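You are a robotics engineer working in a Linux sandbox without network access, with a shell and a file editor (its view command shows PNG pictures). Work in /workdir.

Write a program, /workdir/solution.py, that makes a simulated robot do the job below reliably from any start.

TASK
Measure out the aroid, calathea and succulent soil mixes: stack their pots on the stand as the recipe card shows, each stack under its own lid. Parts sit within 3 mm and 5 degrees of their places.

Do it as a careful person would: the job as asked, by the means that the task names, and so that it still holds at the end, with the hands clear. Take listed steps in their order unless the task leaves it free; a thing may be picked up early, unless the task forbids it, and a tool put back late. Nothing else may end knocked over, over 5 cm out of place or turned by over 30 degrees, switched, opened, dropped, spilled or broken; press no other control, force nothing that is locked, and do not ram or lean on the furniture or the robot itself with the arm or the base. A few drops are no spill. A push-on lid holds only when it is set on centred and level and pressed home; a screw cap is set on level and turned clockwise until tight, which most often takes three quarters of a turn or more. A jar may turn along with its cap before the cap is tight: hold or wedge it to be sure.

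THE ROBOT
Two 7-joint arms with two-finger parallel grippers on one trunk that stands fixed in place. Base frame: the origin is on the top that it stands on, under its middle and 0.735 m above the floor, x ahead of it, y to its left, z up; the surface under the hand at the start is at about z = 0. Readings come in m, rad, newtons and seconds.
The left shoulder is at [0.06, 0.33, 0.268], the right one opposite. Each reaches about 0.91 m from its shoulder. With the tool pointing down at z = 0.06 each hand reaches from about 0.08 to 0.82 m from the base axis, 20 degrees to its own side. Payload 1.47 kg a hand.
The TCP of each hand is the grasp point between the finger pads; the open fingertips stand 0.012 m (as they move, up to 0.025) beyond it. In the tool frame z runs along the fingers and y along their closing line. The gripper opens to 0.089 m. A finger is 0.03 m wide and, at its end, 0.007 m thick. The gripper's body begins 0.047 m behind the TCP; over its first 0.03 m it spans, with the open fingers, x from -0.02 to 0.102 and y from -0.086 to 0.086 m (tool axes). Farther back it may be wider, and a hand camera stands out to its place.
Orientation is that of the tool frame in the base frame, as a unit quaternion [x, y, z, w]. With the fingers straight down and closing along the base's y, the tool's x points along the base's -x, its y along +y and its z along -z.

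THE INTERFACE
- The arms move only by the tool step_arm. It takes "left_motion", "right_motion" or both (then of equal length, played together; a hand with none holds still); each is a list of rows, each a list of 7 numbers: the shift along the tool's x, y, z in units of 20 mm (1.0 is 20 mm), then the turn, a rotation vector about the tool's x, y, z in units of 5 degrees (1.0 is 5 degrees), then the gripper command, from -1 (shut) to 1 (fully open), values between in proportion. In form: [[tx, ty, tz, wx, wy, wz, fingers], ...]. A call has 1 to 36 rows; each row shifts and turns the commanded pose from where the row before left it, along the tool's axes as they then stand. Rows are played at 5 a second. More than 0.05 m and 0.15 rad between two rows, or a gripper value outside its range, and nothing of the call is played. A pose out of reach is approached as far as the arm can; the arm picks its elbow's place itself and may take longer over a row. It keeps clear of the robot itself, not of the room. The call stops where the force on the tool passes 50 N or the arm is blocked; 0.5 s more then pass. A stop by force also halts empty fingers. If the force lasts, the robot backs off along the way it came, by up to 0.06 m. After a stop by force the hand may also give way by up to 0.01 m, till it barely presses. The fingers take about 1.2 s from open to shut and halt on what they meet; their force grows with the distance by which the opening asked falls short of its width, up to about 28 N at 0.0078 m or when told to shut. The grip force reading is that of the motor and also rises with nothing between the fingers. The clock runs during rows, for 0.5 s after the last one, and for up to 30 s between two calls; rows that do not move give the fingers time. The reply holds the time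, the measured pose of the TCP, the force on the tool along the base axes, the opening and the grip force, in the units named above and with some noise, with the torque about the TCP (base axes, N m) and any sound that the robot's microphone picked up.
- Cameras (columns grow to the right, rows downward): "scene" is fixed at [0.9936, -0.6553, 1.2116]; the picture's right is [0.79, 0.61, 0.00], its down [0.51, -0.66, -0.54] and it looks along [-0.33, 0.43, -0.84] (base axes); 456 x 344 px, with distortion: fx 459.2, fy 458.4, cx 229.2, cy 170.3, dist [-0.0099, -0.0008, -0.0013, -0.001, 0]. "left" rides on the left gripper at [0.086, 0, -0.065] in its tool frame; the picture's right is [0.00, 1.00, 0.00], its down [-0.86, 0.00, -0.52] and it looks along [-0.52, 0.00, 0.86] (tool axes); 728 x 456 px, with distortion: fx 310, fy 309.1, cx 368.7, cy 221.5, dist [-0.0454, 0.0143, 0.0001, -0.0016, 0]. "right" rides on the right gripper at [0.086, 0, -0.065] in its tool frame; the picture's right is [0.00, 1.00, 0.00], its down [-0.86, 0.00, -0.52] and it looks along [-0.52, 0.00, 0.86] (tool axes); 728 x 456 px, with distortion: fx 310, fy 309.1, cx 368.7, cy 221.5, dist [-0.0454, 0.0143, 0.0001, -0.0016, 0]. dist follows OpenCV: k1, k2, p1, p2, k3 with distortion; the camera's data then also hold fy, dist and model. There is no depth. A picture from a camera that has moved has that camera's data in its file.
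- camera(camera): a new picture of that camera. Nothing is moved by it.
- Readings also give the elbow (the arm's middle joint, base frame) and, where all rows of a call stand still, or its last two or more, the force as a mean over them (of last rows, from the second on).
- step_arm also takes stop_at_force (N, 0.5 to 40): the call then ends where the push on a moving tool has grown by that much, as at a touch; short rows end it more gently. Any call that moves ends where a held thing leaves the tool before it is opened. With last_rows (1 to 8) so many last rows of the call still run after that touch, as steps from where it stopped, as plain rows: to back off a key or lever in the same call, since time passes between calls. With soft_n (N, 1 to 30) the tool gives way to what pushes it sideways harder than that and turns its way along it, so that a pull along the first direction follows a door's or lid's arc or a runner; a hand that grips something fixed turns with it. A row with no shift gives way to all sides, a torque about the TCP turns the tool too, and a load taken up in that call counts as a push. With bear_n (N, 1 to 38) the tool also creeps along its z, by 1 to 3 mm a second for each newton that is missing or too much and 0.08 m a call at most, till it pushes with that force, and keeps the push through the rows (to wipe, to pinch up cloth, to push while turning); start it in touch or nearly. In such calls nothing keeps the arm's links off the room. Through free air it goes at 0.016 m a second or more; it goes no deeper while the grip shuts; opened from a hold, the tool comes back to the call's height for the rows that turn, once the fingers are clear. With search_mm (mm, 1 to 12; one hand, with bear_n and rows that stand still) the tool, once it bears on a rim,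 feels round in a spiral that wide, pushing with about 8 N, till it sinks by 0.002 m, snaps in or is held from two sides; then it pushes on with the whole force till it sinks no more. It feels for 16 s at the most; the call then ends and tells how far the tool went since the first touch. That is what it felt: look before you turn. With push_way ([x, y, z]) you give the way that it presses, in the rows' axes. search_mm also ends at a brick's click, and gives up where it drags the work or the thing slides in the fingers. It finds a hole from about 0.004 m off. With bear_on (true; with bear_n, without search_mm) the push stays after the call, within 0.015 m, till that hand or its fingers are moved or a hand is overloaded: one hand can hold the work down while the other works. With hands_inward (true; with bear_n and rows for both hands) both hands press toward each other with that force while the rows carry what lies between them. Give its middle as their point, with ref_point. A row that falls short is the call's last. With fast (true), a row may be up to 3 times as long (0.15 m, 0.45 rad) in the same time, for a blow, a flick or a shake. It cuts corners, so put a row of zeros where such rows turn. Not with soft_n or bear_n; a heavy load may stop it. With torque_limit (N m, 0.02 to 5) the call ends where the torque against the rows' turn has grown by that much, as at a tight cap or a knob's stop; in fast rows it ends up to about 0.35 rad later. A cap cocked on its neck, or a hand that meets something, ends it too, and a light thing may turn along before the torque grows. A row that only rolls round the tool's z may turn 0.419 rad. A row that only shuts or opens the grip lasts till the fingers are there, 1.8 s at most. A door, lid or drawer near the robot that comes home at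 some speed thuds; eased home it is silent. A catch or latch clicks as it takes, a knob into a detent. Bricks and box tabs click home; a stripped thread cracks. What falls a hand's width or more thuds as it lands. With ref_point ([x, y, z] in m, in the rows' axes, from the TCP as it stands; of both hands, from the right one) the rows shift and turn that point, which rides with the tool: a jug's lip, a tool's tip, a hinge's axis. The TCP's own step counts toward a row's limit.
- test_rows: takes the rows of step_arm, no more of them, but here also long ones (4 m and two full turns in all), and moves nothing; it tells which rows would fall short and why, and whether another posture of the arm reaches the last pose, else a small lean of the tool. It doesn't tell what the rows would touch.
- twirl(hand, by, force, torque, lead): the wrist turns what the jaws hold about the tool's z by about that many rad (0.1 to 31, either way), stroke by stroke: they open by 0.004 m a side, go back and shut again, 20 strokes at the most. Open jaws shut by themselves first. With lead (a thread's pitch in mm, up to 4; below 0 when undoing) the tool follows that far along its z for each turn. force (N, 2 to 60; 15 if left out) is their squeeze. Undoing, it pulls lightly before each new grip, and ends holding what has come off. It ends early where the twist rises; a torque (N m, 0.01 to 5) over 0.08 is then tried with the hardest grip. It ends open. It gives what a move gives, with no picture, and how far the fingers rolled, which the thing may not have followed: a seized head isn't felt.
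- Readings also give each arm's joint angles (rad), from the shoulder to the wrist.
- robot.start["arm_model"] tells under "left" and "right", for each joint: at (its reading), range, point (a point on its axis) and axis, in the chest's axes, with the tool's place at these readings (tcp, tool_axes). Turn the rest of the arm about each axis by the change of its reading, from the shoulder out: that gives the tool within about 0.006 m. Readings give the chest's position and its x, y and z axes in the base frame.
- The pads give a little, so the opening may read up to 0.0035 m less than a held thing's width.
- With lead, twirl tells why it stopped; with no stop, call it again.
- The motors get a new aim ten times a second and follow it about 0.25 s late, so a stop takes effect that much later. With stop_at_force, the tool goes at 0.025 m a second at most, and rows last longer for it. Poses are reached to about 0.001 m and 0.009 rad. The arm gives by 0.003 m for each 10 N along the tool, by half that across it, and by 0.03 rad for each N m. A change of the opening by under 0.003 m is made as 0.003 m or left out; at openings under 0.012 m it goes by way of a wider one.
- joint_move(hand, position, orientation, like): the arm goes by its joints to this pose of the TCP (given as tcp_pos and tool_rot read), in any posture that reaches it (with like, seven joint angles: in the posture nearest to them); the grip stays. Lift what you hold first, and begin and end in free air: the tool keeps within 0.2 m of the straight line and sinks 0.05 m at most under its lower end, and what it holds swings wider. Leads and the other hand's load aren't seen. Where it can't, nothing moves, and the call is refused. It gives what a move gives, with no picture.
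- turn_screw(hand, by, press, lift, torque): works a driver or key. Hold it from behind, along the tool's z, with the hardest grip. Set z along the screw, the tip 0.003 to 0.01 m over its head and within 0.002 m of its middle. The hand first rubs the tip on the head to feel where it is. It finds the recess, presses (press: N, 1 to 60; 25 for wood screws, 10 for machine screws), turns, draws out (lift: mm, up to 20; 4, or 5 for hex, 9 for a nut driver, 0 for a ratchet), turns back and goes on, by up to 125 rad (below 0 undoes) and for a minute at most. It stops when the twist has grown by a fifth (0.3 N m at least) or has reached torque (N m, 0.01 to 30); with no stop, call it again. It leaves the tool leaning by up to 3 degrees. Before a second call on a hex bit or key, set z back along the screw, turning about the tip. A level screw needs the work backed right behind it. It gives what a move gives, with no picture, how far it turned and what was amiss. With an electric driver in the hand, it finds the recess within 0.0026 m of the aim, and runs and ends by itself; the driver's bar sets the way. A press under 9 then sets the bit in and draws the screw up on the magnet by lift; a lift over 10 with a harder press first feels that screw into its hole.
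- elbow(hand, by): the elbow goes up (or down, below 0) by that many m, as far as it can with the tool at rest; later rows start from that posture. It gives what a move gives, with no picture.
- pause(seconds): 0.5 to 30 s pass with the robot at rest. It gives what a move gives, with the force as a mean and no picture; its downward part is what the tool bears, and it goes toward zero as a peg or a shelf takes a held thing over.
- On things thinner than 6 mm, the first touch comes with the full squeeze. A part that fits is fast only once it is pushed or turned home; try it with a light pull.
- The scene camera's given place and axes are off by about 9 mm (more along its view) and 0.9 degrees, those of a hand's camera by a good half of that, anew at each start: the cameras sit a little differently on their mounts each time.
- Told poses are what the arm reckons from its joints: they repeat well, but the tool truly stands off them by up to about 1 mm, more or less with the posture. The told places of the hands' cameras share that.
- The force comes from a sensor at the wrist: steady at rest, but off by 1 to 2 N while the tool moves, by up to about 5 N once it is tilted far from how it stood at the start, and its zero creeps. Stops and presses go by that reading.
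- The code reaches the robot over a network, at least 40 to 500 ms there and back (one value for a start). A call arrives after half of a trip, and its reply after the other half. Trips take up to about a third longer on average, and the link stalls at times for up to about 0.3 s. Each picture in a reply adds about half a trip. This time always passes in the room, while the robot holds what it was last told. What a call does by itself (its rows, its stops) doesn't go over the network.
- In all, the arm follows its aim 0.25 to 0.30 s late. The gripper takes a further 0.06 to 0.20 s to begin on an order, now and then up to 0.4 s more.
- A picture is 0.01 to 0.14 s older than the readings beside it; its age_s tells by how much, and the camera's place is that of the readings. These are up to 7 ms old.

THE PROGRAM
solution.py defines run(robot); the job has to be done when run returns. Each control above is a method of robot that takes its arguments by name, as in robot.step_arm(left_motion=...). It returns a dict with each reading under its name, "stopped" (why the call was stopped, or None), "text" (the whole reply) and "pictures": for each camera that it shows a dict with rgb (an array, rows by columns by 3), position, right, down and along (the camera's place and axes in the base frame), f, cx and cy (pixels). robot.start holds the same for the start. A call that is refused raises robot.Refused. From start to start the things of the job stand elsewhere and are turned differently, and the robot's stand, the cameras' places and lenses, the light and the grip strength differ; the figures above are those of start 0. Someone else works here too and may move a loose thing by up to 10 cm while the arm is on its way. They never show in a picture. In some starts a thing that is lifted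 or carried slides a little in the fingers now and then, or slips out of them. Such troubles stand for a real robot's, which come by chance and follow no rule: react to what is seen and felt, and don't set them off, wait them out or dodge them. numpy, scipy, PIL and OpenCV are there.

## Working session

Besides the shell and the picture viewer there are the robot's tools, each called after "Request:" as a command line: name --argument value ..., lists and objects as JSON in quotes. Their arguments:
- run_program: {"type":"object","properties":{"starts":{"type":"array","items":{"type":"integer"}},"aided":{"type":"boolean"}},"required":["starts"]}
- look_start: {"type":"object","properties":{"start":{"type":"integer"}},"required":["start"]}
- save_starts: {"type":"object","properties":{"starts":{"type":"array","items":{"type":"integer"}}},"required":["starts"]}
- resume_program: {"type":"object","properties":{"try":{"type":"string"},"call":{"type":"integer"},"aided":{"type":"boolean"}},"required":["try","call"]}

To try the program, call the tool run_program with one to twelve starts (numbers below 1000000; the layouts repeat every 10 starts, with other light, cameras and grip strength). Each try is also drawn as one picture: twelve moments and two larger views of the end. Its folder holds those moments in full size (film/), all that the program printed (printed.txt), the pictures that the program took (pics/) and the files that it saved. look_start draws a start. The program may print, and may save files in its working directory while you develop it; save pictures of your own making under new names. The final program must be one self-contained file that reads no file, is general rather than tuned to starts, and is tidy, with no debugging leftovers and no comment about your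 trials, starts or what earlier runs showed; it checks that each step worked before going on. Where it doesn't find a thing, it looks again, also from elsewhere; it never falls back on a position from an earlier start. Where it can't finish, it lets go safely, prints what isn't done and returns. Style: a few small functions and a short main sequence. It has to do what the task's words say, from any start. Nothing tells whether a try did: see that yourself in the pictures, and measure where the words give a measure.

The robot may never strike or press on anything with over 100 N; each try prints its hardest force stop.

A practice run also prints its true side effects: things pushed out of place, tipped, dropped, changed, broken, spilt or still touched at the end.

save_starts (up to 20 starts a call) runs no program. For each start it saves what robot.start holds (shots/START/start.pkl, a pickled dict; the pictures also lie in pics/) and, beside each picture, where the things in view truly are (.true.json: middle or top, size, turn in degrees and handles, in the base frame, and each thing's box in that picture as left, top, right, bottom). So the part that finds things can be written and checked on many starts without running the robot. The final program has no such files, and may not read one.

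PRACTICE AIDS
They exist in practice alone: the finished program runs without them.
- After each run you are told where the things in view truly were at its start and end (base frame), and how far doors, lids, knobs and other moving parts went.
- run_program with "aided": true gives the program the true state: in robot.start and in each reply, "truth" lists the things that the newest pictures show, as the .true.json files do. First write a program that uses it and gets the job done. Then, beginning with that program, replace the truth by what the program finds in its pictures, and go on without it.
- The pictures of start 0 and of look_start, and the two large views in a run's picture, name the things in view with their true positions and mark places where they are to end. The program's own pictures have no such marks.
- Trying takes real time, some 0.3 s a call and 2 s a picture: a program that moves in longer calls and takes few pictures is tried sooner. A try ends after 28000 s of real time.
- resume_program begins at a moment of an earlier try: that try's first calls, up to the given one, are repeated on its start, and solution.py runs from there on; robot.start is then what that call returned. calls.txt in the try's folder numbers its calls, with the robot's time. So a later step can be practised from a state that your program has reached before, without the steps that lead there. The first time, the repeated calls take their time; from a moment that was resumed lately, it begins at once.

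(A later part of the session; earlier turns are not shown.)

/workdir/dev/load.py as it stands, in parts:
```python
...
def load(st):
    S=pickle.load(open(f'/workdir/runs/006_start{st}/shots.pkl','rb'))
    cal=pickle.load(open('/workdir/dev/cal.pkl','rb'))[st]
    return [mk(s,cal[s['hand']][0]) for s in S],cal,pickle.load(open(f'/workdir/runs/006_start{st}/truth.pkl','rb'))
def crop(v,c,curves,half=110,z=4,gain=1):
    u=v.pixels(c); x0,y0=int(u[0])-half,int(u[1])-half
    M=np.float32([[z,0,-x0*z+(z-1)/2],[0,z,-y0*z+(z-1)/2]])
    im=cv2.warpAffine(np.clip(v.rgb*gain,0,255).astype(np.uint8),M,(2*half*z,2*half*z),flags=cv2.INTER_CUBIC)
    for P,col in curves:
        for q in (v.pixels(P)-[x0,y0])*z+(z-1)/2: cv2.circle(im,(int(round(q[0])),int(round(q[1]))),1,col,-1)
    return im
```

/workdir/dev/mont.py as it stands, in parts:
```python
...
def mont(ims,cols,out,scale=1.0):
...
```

View /workdir/v/a.png

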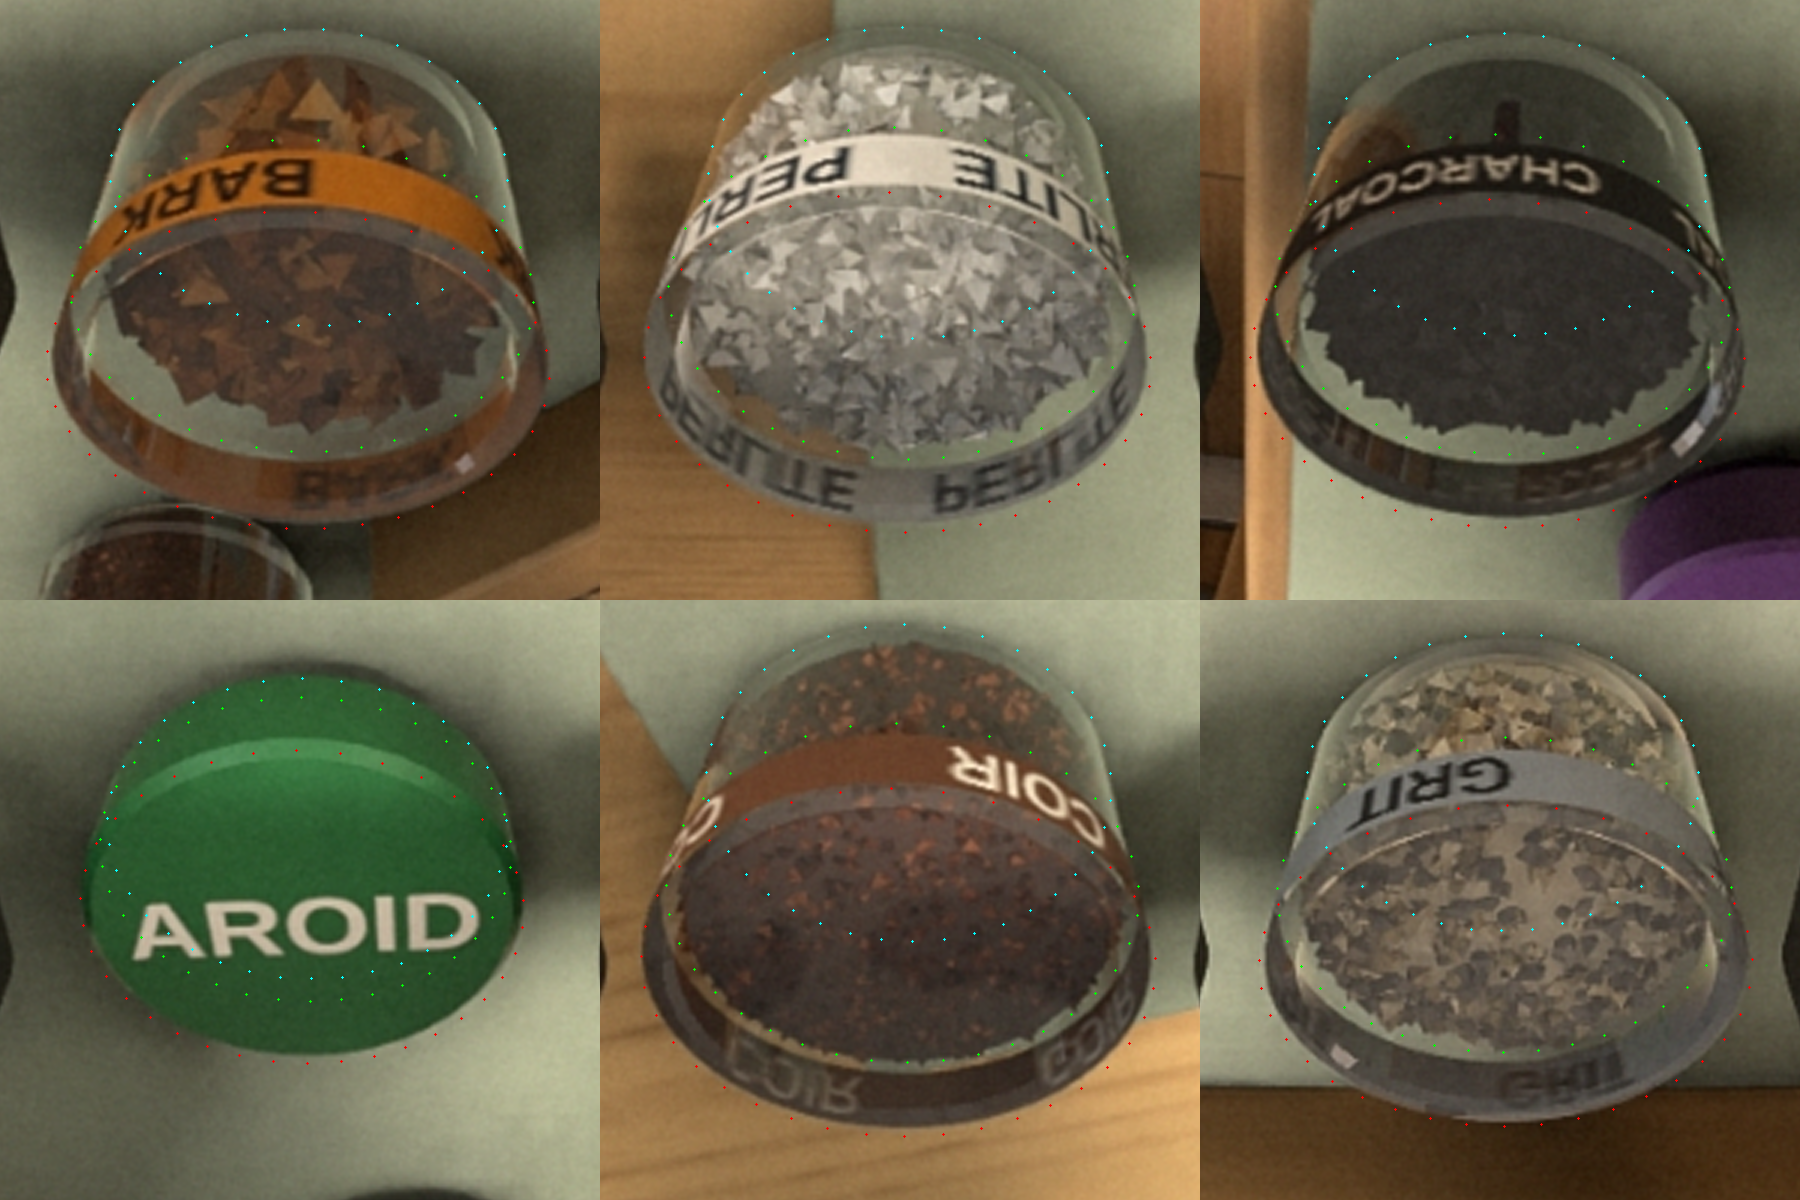

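```bash
cd /workdir; ls -la . src dev runs | head -100; cat src/a_head.py src/b_view.py
```

```text
.:
total 40
drwxr-xr-x  9 agent agent 4096 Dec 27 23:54 .
drwxr-xr-x 22 root  root  4096 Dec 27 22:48 ..
drwxr-xr-x  2 agent agent 4096 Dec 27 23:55 dev
drwxr-xr-x  2 agent agent 4096 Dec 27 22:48 pics
drwxr-xr-x 14 agent agent 4096 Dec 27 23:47 runs
drwxr-xr-x 22 agent agent 4096 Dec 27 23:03 shots
-rw-r--r--  1 agent agent 4078 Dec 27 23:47 solution.py
drwxr-xr-x  2 agent agent 4096 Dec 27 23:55 src
drwxr-xr-x  3 agent agent 4096 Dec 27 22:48 start0
drwxr-xr-x  2 agent agent 4096 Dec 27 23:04 v

dev:
total 64
drwxr-xr-x 2 agent agent 4096 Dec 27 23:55 .
drwxr-xr-x 9 agent agent 4096 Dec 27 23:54 ..
-rw-r--r-- 1 agent agent 2474 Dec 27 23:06 base.py
-rw-r--r-- 1 agent agent 1918 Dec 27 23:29 base2.py
-rw-r--r-- 1 agent agent 3157 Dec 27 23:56 cal.pkl
-rw-r--r-- 1 agent agent  505 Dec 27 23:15 cal0.pkl
-rw-r--r-- 1 agent agent  690 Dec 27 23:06 e2.py
-rw-r--r-- 1 agent agent 2316 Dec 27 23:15 e3.py
-rw-r--r-- 1 agent agent 2736 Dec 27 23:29 e4.py
-rw-r--r-- 1 agent agent 2160 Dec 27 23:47 e5.py
-rw-r--r-- 1 agent agent 1031 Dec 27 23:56 load.py
-rw-r--r-- 1 agent agent  460 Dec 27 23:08 mont.py
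-rw-r--r-- 1 agent agent 1156 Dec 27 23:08 t1.py
-rw-r--r-- 1 agent agent  799 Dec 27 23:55 t2.py
-rw-r--r-- 1 agent agent  475 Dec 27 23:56 t3.py
-rw-r--r-- 1 agent agent 2232 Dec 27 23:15 vis0.py

runs:
total 56
drwxr-xr-x 14 agent agent 4096 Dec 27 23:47 .
drwxr-xr-x  9 agent agent 4096 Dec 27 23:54 ..
drwxr-xr-x  4 agent agent 4096 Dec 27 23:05 002_start0
drwxr-xr-x  4 agent agent 4096 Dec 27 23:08 003_start0
drwxr-xr-x  4 agent agent 4096 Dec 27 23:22 004_start0
drwxr-xr-x  4 agent agent 4096 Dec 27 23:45 005_start0
drwxr-xr-x  4 agent agent 4096 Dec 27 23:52 006_start20
drwxr-xr-x  4 agent agent 4096 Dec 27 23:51 006_start22
drwxr-xr-x  4 agent agent 4096 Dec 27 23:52 006_start24
drwxr-xr-x  4 agent agent 4096 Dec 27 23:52 006_start25
drwxr-xr-x  4 agent agent 4096 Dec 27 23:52 006_start26
drwxr-xr-x  4 agent agent 4096 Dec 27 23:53 006_start29
drwxr-xr-x  4 agent agent 4096 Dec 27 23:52 006_start31
drwxr-xr-x  4 agent agent 4096 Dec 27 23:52 006_start33

src:
total 20
drwxr-xr-x 2 agent agent 4096 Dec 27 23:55 .
drwxr-xr-x 9 agent agent 4096 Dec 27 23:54 ..
-rw-r--r-- 1 agent agent 1654 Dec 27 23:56 a_head.py
-rw-r--r-- 1 agent agent 5495 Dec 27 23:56 b_view.py
"""Stacks the soil pots on the stand as the recipe card shows, each stack under its lid."""
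from dataclasses import dataclass, replace
from functools import cached_property

import cv2
import numpy as np
from scipy.optimize import least_squares, linear_sum_assignment, minimize
from scipy.spatial.transform import Rotation

MIXES = ("aroid", "calathea", "succulent")          # their rings and lids: green, purple, yellow
FILLS = ("coir", "bark", "perlite", "grit", "charcoal")
UP = np.array([0.0, 0.0, 1.0])

RADIUS = 0.026          # of a pot or lid
POT_HEIGHT = 0.036
LID_HEIGHT = 0.020
FOOT = 0.006            # how deep a pot or lid sits in the one below
RING_RADIUS = 0.025
MAT_Z = 0.009
STAND_Z = MAT_Z + 0.024
RING_Z = STAND_Z + FOOT / 2
CAMERA_AT = np.array([0.086, 0.0, -0.065])          # tool frame
CAMERA_ALONG = np.array([-0.518, 0.0, 0.855])
WIDE_OPEN = 0.0888


def unit(v):
    return v / np.linalg.norm(v, axis=-1, keepdims=True)


def circle(n):
    a = np.linspace(0, 2 * np.pi, n, endpoint=False)
    return np.stack([np.cos(a), np.sin(a), 0 * a], -1)


def lattice(*axes):
    return np.stack(np.meshgrid(*axes, indexing="ij"), -1)


def span(half, step):
    return np.arange(-round(half / step), round(half / step) + 1) * step


def patch(middle, half_x, half_y, step):
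    """A level grid of points around middle."""
    return lattice(span(half_x, step), span(half_y, step), [0.0])[:, :, 0] + middle


def down(yaw, pitch=0.0, roll=0.0):
    """Tool axes for fingers pointing down; at yaw 180 the camera looks back toward the robot."""
    return Rotation.from_euler("ZYX", [yaw, 180 + pitch, roll], degrees=True).as_matrix()


# ---------------------------------------------------------------- pictures

class View:
    """A hand camera's picture, with the camera's place corrected by its mount error."""

    def __init__(self, picture, tcp, tool, opening, mount):
        self.picture, self.tcp, self.tool, self.opening = picture, tcp, tool, opening
        self.rgb = picture["rgb"].astype(np.float32)
        axes = np.array([picture["right"], picture["down"], picture["along"]]).T
        self.told_axes = Rotation.from_matrix(axes).as_matrix()
        self.remount(mount)

    def remount(self, mount):
        self.place = self.picture["position"] + self.told_axes @ mount[:3]
        self.axes = self.told_axes @ Rotation.from_rotvec(mount[3:]).as_matrix()
        return self

    def pixels(self, points):
        local = (points - self.place) @ self.axes
        depth = np.maximum(local[..., 2], 1e-3)
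        x, y = local[..., 0] / depth, local[..., 1] / depth
        k1, k2, p1, p2, k3 = self.picture["dist"]
        r = np.minimum(x * x + y * y, 3.0)
        scale = 1 + r * (k1 + r * (k2 + r * k3))
        u = x * scale + 2 * p1 * x * y + p2 * (r + 2 * x * x)
        v = y * scale + 2 * p2 * x * y + p1 * (r + 2 * y * y)
        p = self.picture
        return np.stack([p["f"] * u + p["cx"], p["fy"] * v + p["cy"]], -1)

    def sample(self, image, points):
        """The image's values where the points show; zero outside the picture."""
        uv = self.pixels(points).astype(np.float32)
        flat = uv.reshape(-1, uv.shape[-2], 2)
        values = cv2.remap(image, flat, None, cv2.INTER_LINEAR)
        return values.reshape(uv.shape[:-1] + image.shape[2:])

    @cached_property
    def clear(self):
        """1 where the gripper does not hide the room."""
        mask = np.ones(self.rgb.shape[:2], np.float32)
        inner, tip = self.opening / 2 - 0.001, tip_length(self.opening) + 0.002
        for side in (-1, 1):
            for corners in ([(inner, tip), (inner + 0.01, tip), (inner, tip - 0.05), (inner + 0.02, tip - 0.045)],
                            [(inner, tip - 0.045), (inner + 0.022, tip - 0.04), (inner + 0.045, -0.06), (0.02, -0.055)],
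                            [(0, -0.044), (0.055, -0.044), (0, -0.06), (0.055, -0.06)]):
                box = np.array([(x, side * y, z) for x in (-0.017, 0.017) for y, z in corners])
                hull = cv2.convexHull(self.pixels(self.tcp + box @ self.tool.T).astype(np.int32))
                cv2.fillConvexPoly(mask, hull, 0)
        return mask


def tip_length(opening):
    """How far the fingertips stand beyond the TCP."""
    return np.sqrt(0.055 ** 2 - (opening / 2 - 0.009) ** 2) - 0.029


def tint(rgb, mix):
    """How much a colour leans toward that of a mix's ring."""
    r, g, b = np.moveaxis(rgb + 8, -1, 0)
    yellow = np.maximum((np.minimum(r, g) - b) / (abs(np.maximum(r, g) - b) + 15), 0.3)
    return ((g - r) / (g + r), (b - g) / (b + g), yellow)[mix]


# ---------------------------------------------------------------- the stand

def find_ring(view, mix, near, reach):
    """The middle of a mix's ring, taken to lie level with near, or None."""
    grid = patch(near, reach + 0.034, reach + 0.034, 0.001)
    radii = np.linalg.norm(patch(0, 0.034, 0.034, 0.001), axis=2)
    pattern = np.exp(-((radii - RING_RADIUS) / 0.0025) ** 2).astype(np.float32)
    match = cv2.matchTemplate(tint(view.sample(view.rgb, grid), mix), pattern, cv2.TM_CCOEFF,
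                              mask=(radii < 0.034).astype(np.float32))
    i, j = np.unravel_index(match.argmax(), match.shape)
    middle, rays, steps = grid[i + 34, j + 34], circle(72), RING_RADIUS + span(0.0076, 0.0002)
    for _ in range(2):
        values = tint(view.sample(view.rgb, middle + rays[:, None] * steps[:, None]), mix)
        low, high = np.median(values[:, [0, 1, -2, -1]]), np.median(values.max(1))
        weights = np.clip((values - low) / (high - low + 1e-6) * 2.5 - 0.75, 0, 1)
        found = weights @ steps / (weights.sum(1) + 1e-9)
        fit = least_squares(lambda q: q[0] + rays[:, :2] @ q[1:] - found, [RING_RADIUS, 0, 0],
                            loss="cauchy", f_scale=0.0002)
        middle = middle + [fit.x[1], fit.x[2], 0]
    good = np.mean(abs(fit.fun) < 0.0006) > 0.75 and abs(fit.x[0] - RING_RADIUS) < 0.003 and high - low > 0.08
    return middle if good else None


def calibrate(views, rings):
    """The camera's mount error and the rings' middles that explain all the views."""
    mount = np.zeros(6)

    def unpack(q):
        return q[:6], np.c_[q[6:12].reshape(3, 2), [RING_Z, RING_Z, q[12]]]

    def misses(q):
        error, middles = unpack(q)
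        return np.concatenate([view.remount(error).pixels(middles[mix]) - uv for view, mix, uv in seen]
                              + [error[:3] * 20, error[3:] * 20])

    for reach in (0.035, 0.02, 0.008):
        found = [(view, mix, find_ring(view.remount(mount), mix, rings[mix], reach))
                 for view in views for mix in range(3)]
        seen = [(view, mix, view.pixels(middle)) for view, mix, middle in found if middle is not None]
        if len(seen) < 6:
            return None
        fit = least_squares(misses, np.r_[mount, rings[:, :2].ravel(), rings[2, 2]],
                            loss="soft_l1", f_scale=0.5, x_scale=0.001)
        mount, rings = unpack(fit.x)
    for view in views:
        view.remount(mount)
    return (mount, rings) if len(seen) >= 1.5 * len(views) and np.median(abs(fit.fun)) < 0.8 else None
```

```bash
cd /workdir; cat dev/base2.py dev/load.py dev/e5.py dev/mont.py dev/t2.py
```

```text
import numpy as np, time, pickle
from scipy.spatial.transform import Rotation as Rot
np.set_printoptions(precision=2,suppress=True,linewidth=170)
def down(yaw=0., pitch=0., roll=0.):
    return Rot.from_euler('ZYX',[yaw,180+pitch,roll],degrees=True).as_matrix()
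CAM=np.array([0.086,0,-0.065]); ALONG=np.array([-0.518,0,0.8554])
def aim(target,R,dist): return np.array(target)-R@(CAM+ALONG*dist)
SH=[]
class Arm:
    def __init__(s,robot,h): s.r=robot; s.h=h; s.sg=1 if h=='left' else -1; s.g=1; s.note(robot.start)
    def note(s,o):
        h=s.h; s.o=o; s.p=np.array(o[h+'_tcp_pos']); s.R=Rot.from_quat(o[h+'_tool_rot']).as_matrix()
        s.F=np.array(o[h+'_force']); s.T=np.array(o[h+'_wrist_torque']); s.op=o[h+'_opening']
    def go(s,p=None,R=None,w=None,step=.04,still=1,**k):
        p=s.p if p is None else np.array(p); R=s.R if R is None else R
        if w is not None: s.g=min(1,w/.0444-1)
        t=Rot.from_matrix(s.R.T@R).as_rotvec()
        n=int(max(1,np.ceil(np.linalg.norm(p-s.p)/step),np.ceil(np.linalg.norm(t)/.14)))
        rows=[[*((s.R@Rot.from_rotvec(t*i/n).as_matrix()).T@(p-s.p)/n/.02),*np.degrees(t/n)/5,s.g] for i in range(n)]+[[0]*6+[s.g]]*still
        rows=np.array(rows).tolist()
        while rows:
            o=s.r.step_arm(**{s.h+'_motion':rows[:36]},**k); rows=rows[36:]
            if o['stopped']: break
        s.note(o)
        if np.linalg.norm(s.p-p)>.004 and not o['stopped']: print('SHORT',s.h,p,s.p,o['text'][-900:])
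        return o['stopped']
    def fine(s,p,R,tol=.0003):
        for i in range(5):
            s.go(p,R)
            if np.linalg.norm((s.p-p)[:2])<tol: break
        return i+1
    def shot(s,tag='',**k):
        o=s.r.camera(camera=s.h)
        SH.append(dict(o['pictures'][s.h],hand=s.h,tag=tag,truth=o.get('truth'),tcp=s.p,rot=s.R,opening=s.op,j=s.o[s.h+'_joint angles'],**k))
        return o
def save(): pickle.dump(SH,open('shots.pkl','wb'))
import sys,pickle,glob,os,time
sys.path.insert(0,'/workdir/dev')
from mont import mont
exec(''.join(open(f).read() for f in sorted(glob.glob('/workdir/src/[a-y]_*.py'))))
np.set_printoptions(precision=2,suppress=True,linewidth=170)
STARTS=[20,22,24,25,26,29,31,33]
def mk(s,m=np.zeros(6)):
    v=View(s,s['tcp'],s['rot'],s['opening'],m); v.s=s; return v
def load(st):
    S=pickle.load(open(f'/workdir/runs/006_start{st}/shots.pkl','rb'))
    cal=pickle.load(open('/workdir/dev/cal.pkl','rb'))[st]
    return [mk(s,cal[s['hand']][0]) for s in S],cal,pickle.load(open(f'/workdir/runs/006_start{st}/truth.pkl','rb'))
def crop(v,c,curves,half=110,z=4,gain=1):
    u=v.pixels(c); x0,y0=int(u[0])-half,int(u[1])-half
    M=np.float32([[z,0,-x0*z+(z-1)/2],[0,z,-y0*z+(z-1)/2]])
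    im=cv2.warpAffine(np.clip(v.rgb*gain,0,255).astype(np.uint8),M,(2*half*z,2*half*z),flags=cv2.INTER_CUBIC)
    for P,col in curves:
        for q in (v.pixels(P)-[x0,y0])*z+(z-1)/2: cv2.circle(im,(int(round(q[0])),int(round(q[1]))),1,col,-1)
    return im
def run(robot):
    arms=[Arm(robot,'left'),Arm(robot,'right')]
    T={}
    def note(o):
        for t in o['truth']: T[(t['name'],round(t['centre'][0]*50),round(t['centre'][1]*50))]=t
    note(robot.start)
    C=np.array([.41,0,.035])
    for a in arms: a.go([.42,a.sg*.36,.3],down(a.sg*90))
    for a in arms:
        sg=a.sg
        for x,y,z,yaw,pitch in [(.48,.32,.27,90,15),(.50,.40,.26,180,15),(.50,.12,.26,180,15)]:
            a.go([x,sg*y,z],down(sg*yaw,pitch)); note(a.shot('survey'))
        R=down(180,-32); a.go(np.array([.52,sg*.03,.336])-R@CAM,R); a.shot('card')
        for yaw,pitch,roll,d in [(180,25,0,.26),(180,0,0,.17),(230,10,-15,.22),(180,-15,0,.22),(130,20,15,.22),(90,0,0,.22),(45,10,0,.22)]:
            R=down(sg*yaw,pitch,sg*roll); a.go(aim(C,R,d),R); note(a.shot('cal'))
        a.go([.45,sg*.1,.25],down(sg*135))
        mine=[t for t in T.values() if t['centre'][1]*sg>0]
        seen=set(); pick=[]
        for t in sorted(mine,key=lambda t:-t['tilt']):
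            if t['tilt'] or t['name'] not in seen:
                pick.append(t)
                if not t['tilt']: seen.add(t['name'])
        for i,t in enumerate(pick[:6]):
            c=np.array(t['centre']); R=down(sg*[180,135,180,100,180,160][i])
            a.go(c*[1,1,0]+[0,0,.14]-R[:,0]*.04,R,w=.076); a.shot('closeA',thing=t)
            a.go(c*[1,1,0]+[0,0,.10],R); a.shot('closeB',thing=t)
            if t['tilt'] or c[0]<.36: a.go(a.p+[0,0,.04]); continue
            d=np.array([0,.004,-.003,0,.002,-.005][i])*R[:,0]+[0,0,[0,0,.003,.005,0,.002][i]]
            p=c*[1,1,0]+[0,0,.038]+d
            if a.go(p+[0,0,.001],R,step=.005,stop_at_force=5): a.go(a.p+[0,0,.1]); continue
            a.shot('around',thing=t); a.go(w=0,still=6); g=(a.p,a.R); a.shot('shut',thing=t,grasp=g)
            a.go(p+[0,0,.08],R); a.shot('held',thing=t,grasp=g)
            if a.op>.04: a.go(p+[0,0,.008],R); a.go(p-[0,0,.004],R,step=.002,stop_at_force=3)
            else: print('LOST',t,a.o['stopped'])
            a.go(w=.07,still=3); a.go(p+[0,0,.1],R)
        a.go([.42,sg*.36,.3],down(sg*120),w=.089)
    pickle.dump(list(T.values()),open('truth.pkl','wb'))
    save()
import cv2,numpy as np,pickle,sys
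def mont(ims,cols,out,scale=1.0):
    h=max(i.shape[0] for i in ims); w=max(i.shape[1] for i in ims)
    rows=-(-len(ims)//cols)
    M=np.zeros((rows*h,cols*w,3),np.uint8)
    for k,i in enumerate(ims):
        M[k//cols*h:k//cols*h+i.shape[0],k%cols*w:k%cols*w+i.shape[1]]=i
    if scale!=1: M=cv2.resize(M,None,fx=scale,fy=scale,interpolation=cv2.INTER_AREA if scale<1 else cv2.INTER_CUBIC)
    cv2.imwrite(out,M[:,:,::-1])
exec(open('dev/load.py').read())
out={}
for st in STARTS:
    S=pickle.load(open(f'runs/006_start{st}/shots.pkl','rb')); out[st]={}
    for h in ('left','right'):
        t=time.time()
        V=[mk(s) for s in S if s['hand']==h and s['tag']=='cal']+[mk(s) for s in S if s['hand']==h and s['tag']=='survey'][1:]
        rings=np.array([find_ring(V[0],k,np.array([.41,0,.036]),.25) for k in range(3)])
        m,C=calibrate(V,rings); out[st][h]=(m,C)
        e=[(find_ring(v,k,C[k],.005),C[k]) for v in V for k in range(3)]
        e=np.array([a-b for a,b in e if a is not None])[:,:2]*1000
        print(st,h,m[:3]*1000,np.degrees(m[3:]),C[:,:2].ravel()*1000,'z %.1f'%(C[0,2]*1000),len(e),'rms %.2f max %.2f'%(e.std(),abs(e).max()),'%.1fs'%(time.time()-t))
pickle.dump(out,open('dev/cal.pkl','wb'))
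```

```bash
cd /workdir; cat > dev/v1.py <<'E'
exec(open('dev/load.py').read())
V,cal,T=load(24)
ims=[v.rgb.astype(np.uint8) for v in V if v.s['tag']=='survey']
mont(ims,2,'v/a.png',1.0)
print(T[0])
E
python3 dev/v1.py
```

```text
{'name': 'coco coir pot', 'centre': [0.625, 0.037, 0.027], 'size': [0.052, 0.052, 0.036], 'yaw': 111.0, 'tilt': 0, 'foot_top_z': [0.009, 0.045]}
```

View /workdir/v/a.png

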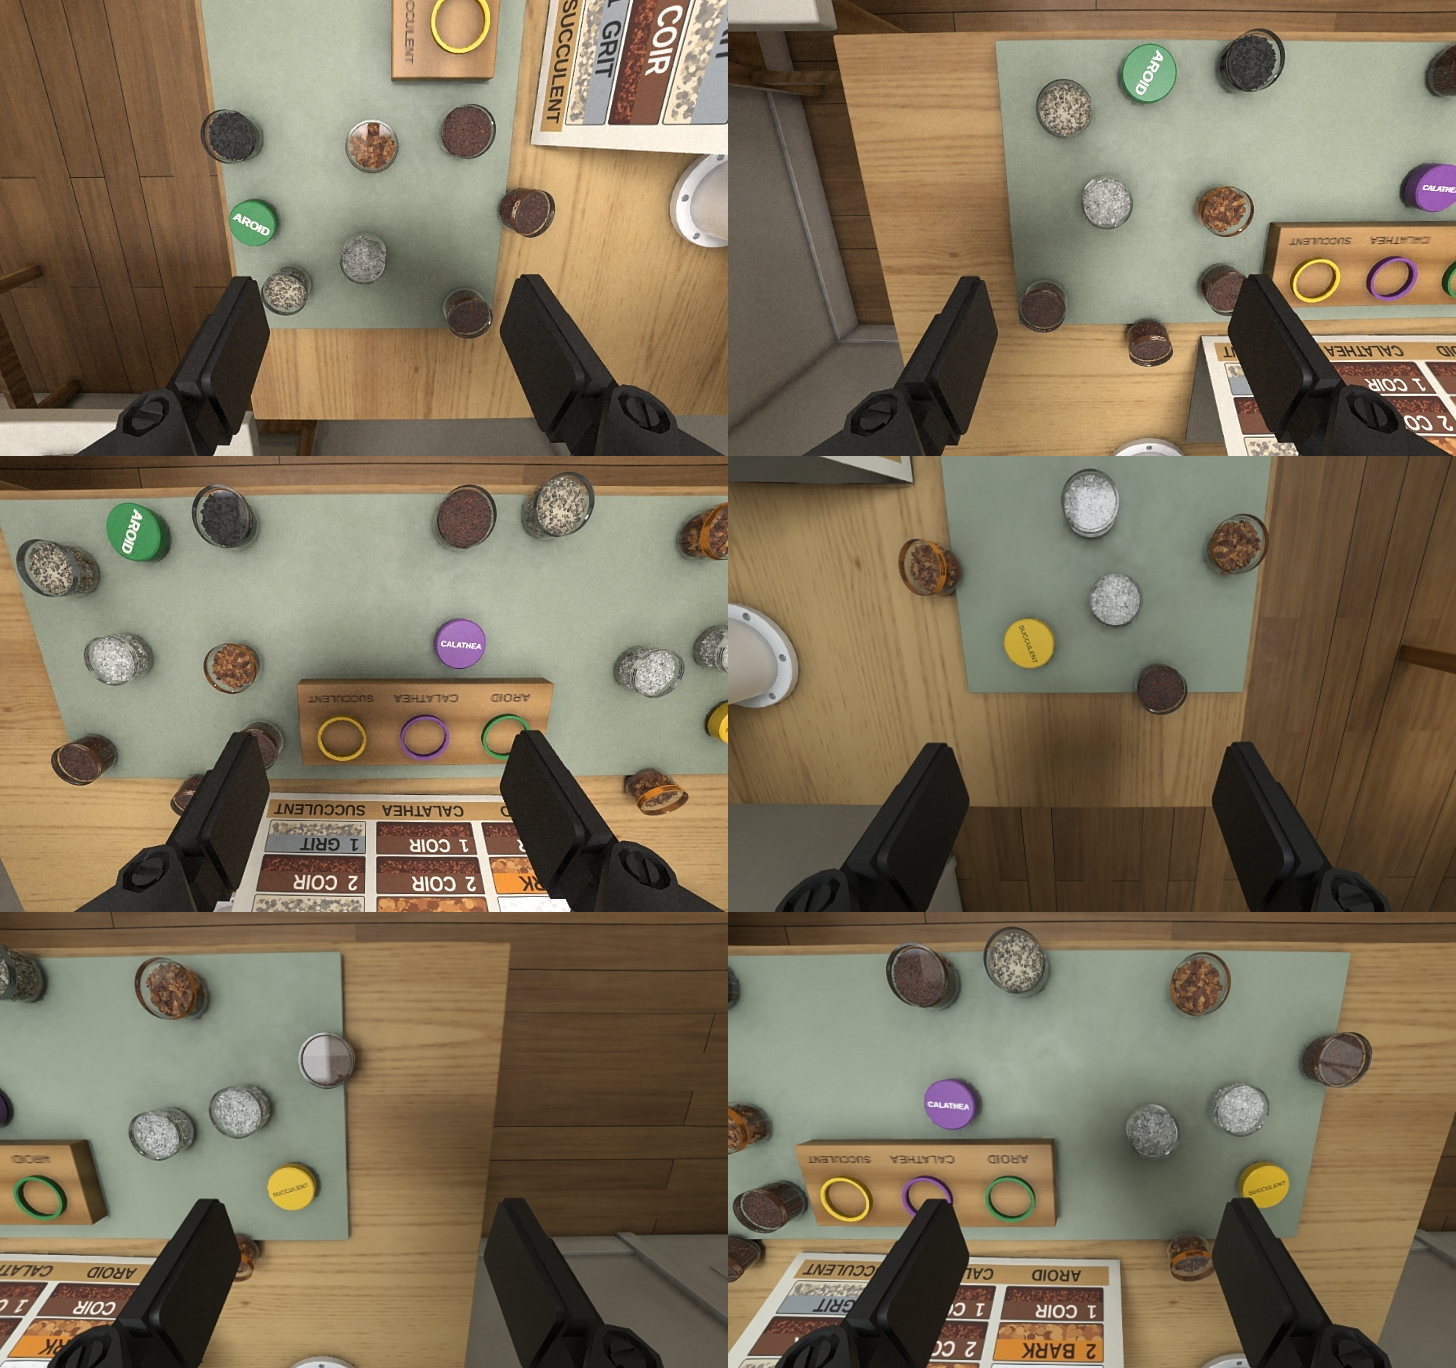

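```bash
cd /workdir; cat > dev/v1.py <<'E'
exec(open('dev/load.py').read())
V,cal,T=load(24)
ims=[]
for v in V:
    if v.s['tag']=='closeB':
        ims.append(crop(v,np.array(v.s['thing']['centre']),[],half=70,z=3))
mont(ims,4,'v/a.png',1.0)
ims=[]
for v in V:
    if v.s['tag']=='held':
        ims.append(v.rgb.astype(np.uint8)[100:,150:590])
mont(ims,3,'v/b.png',1.1)
E
python3 dev/v1.py
```

```text
(no output)
```

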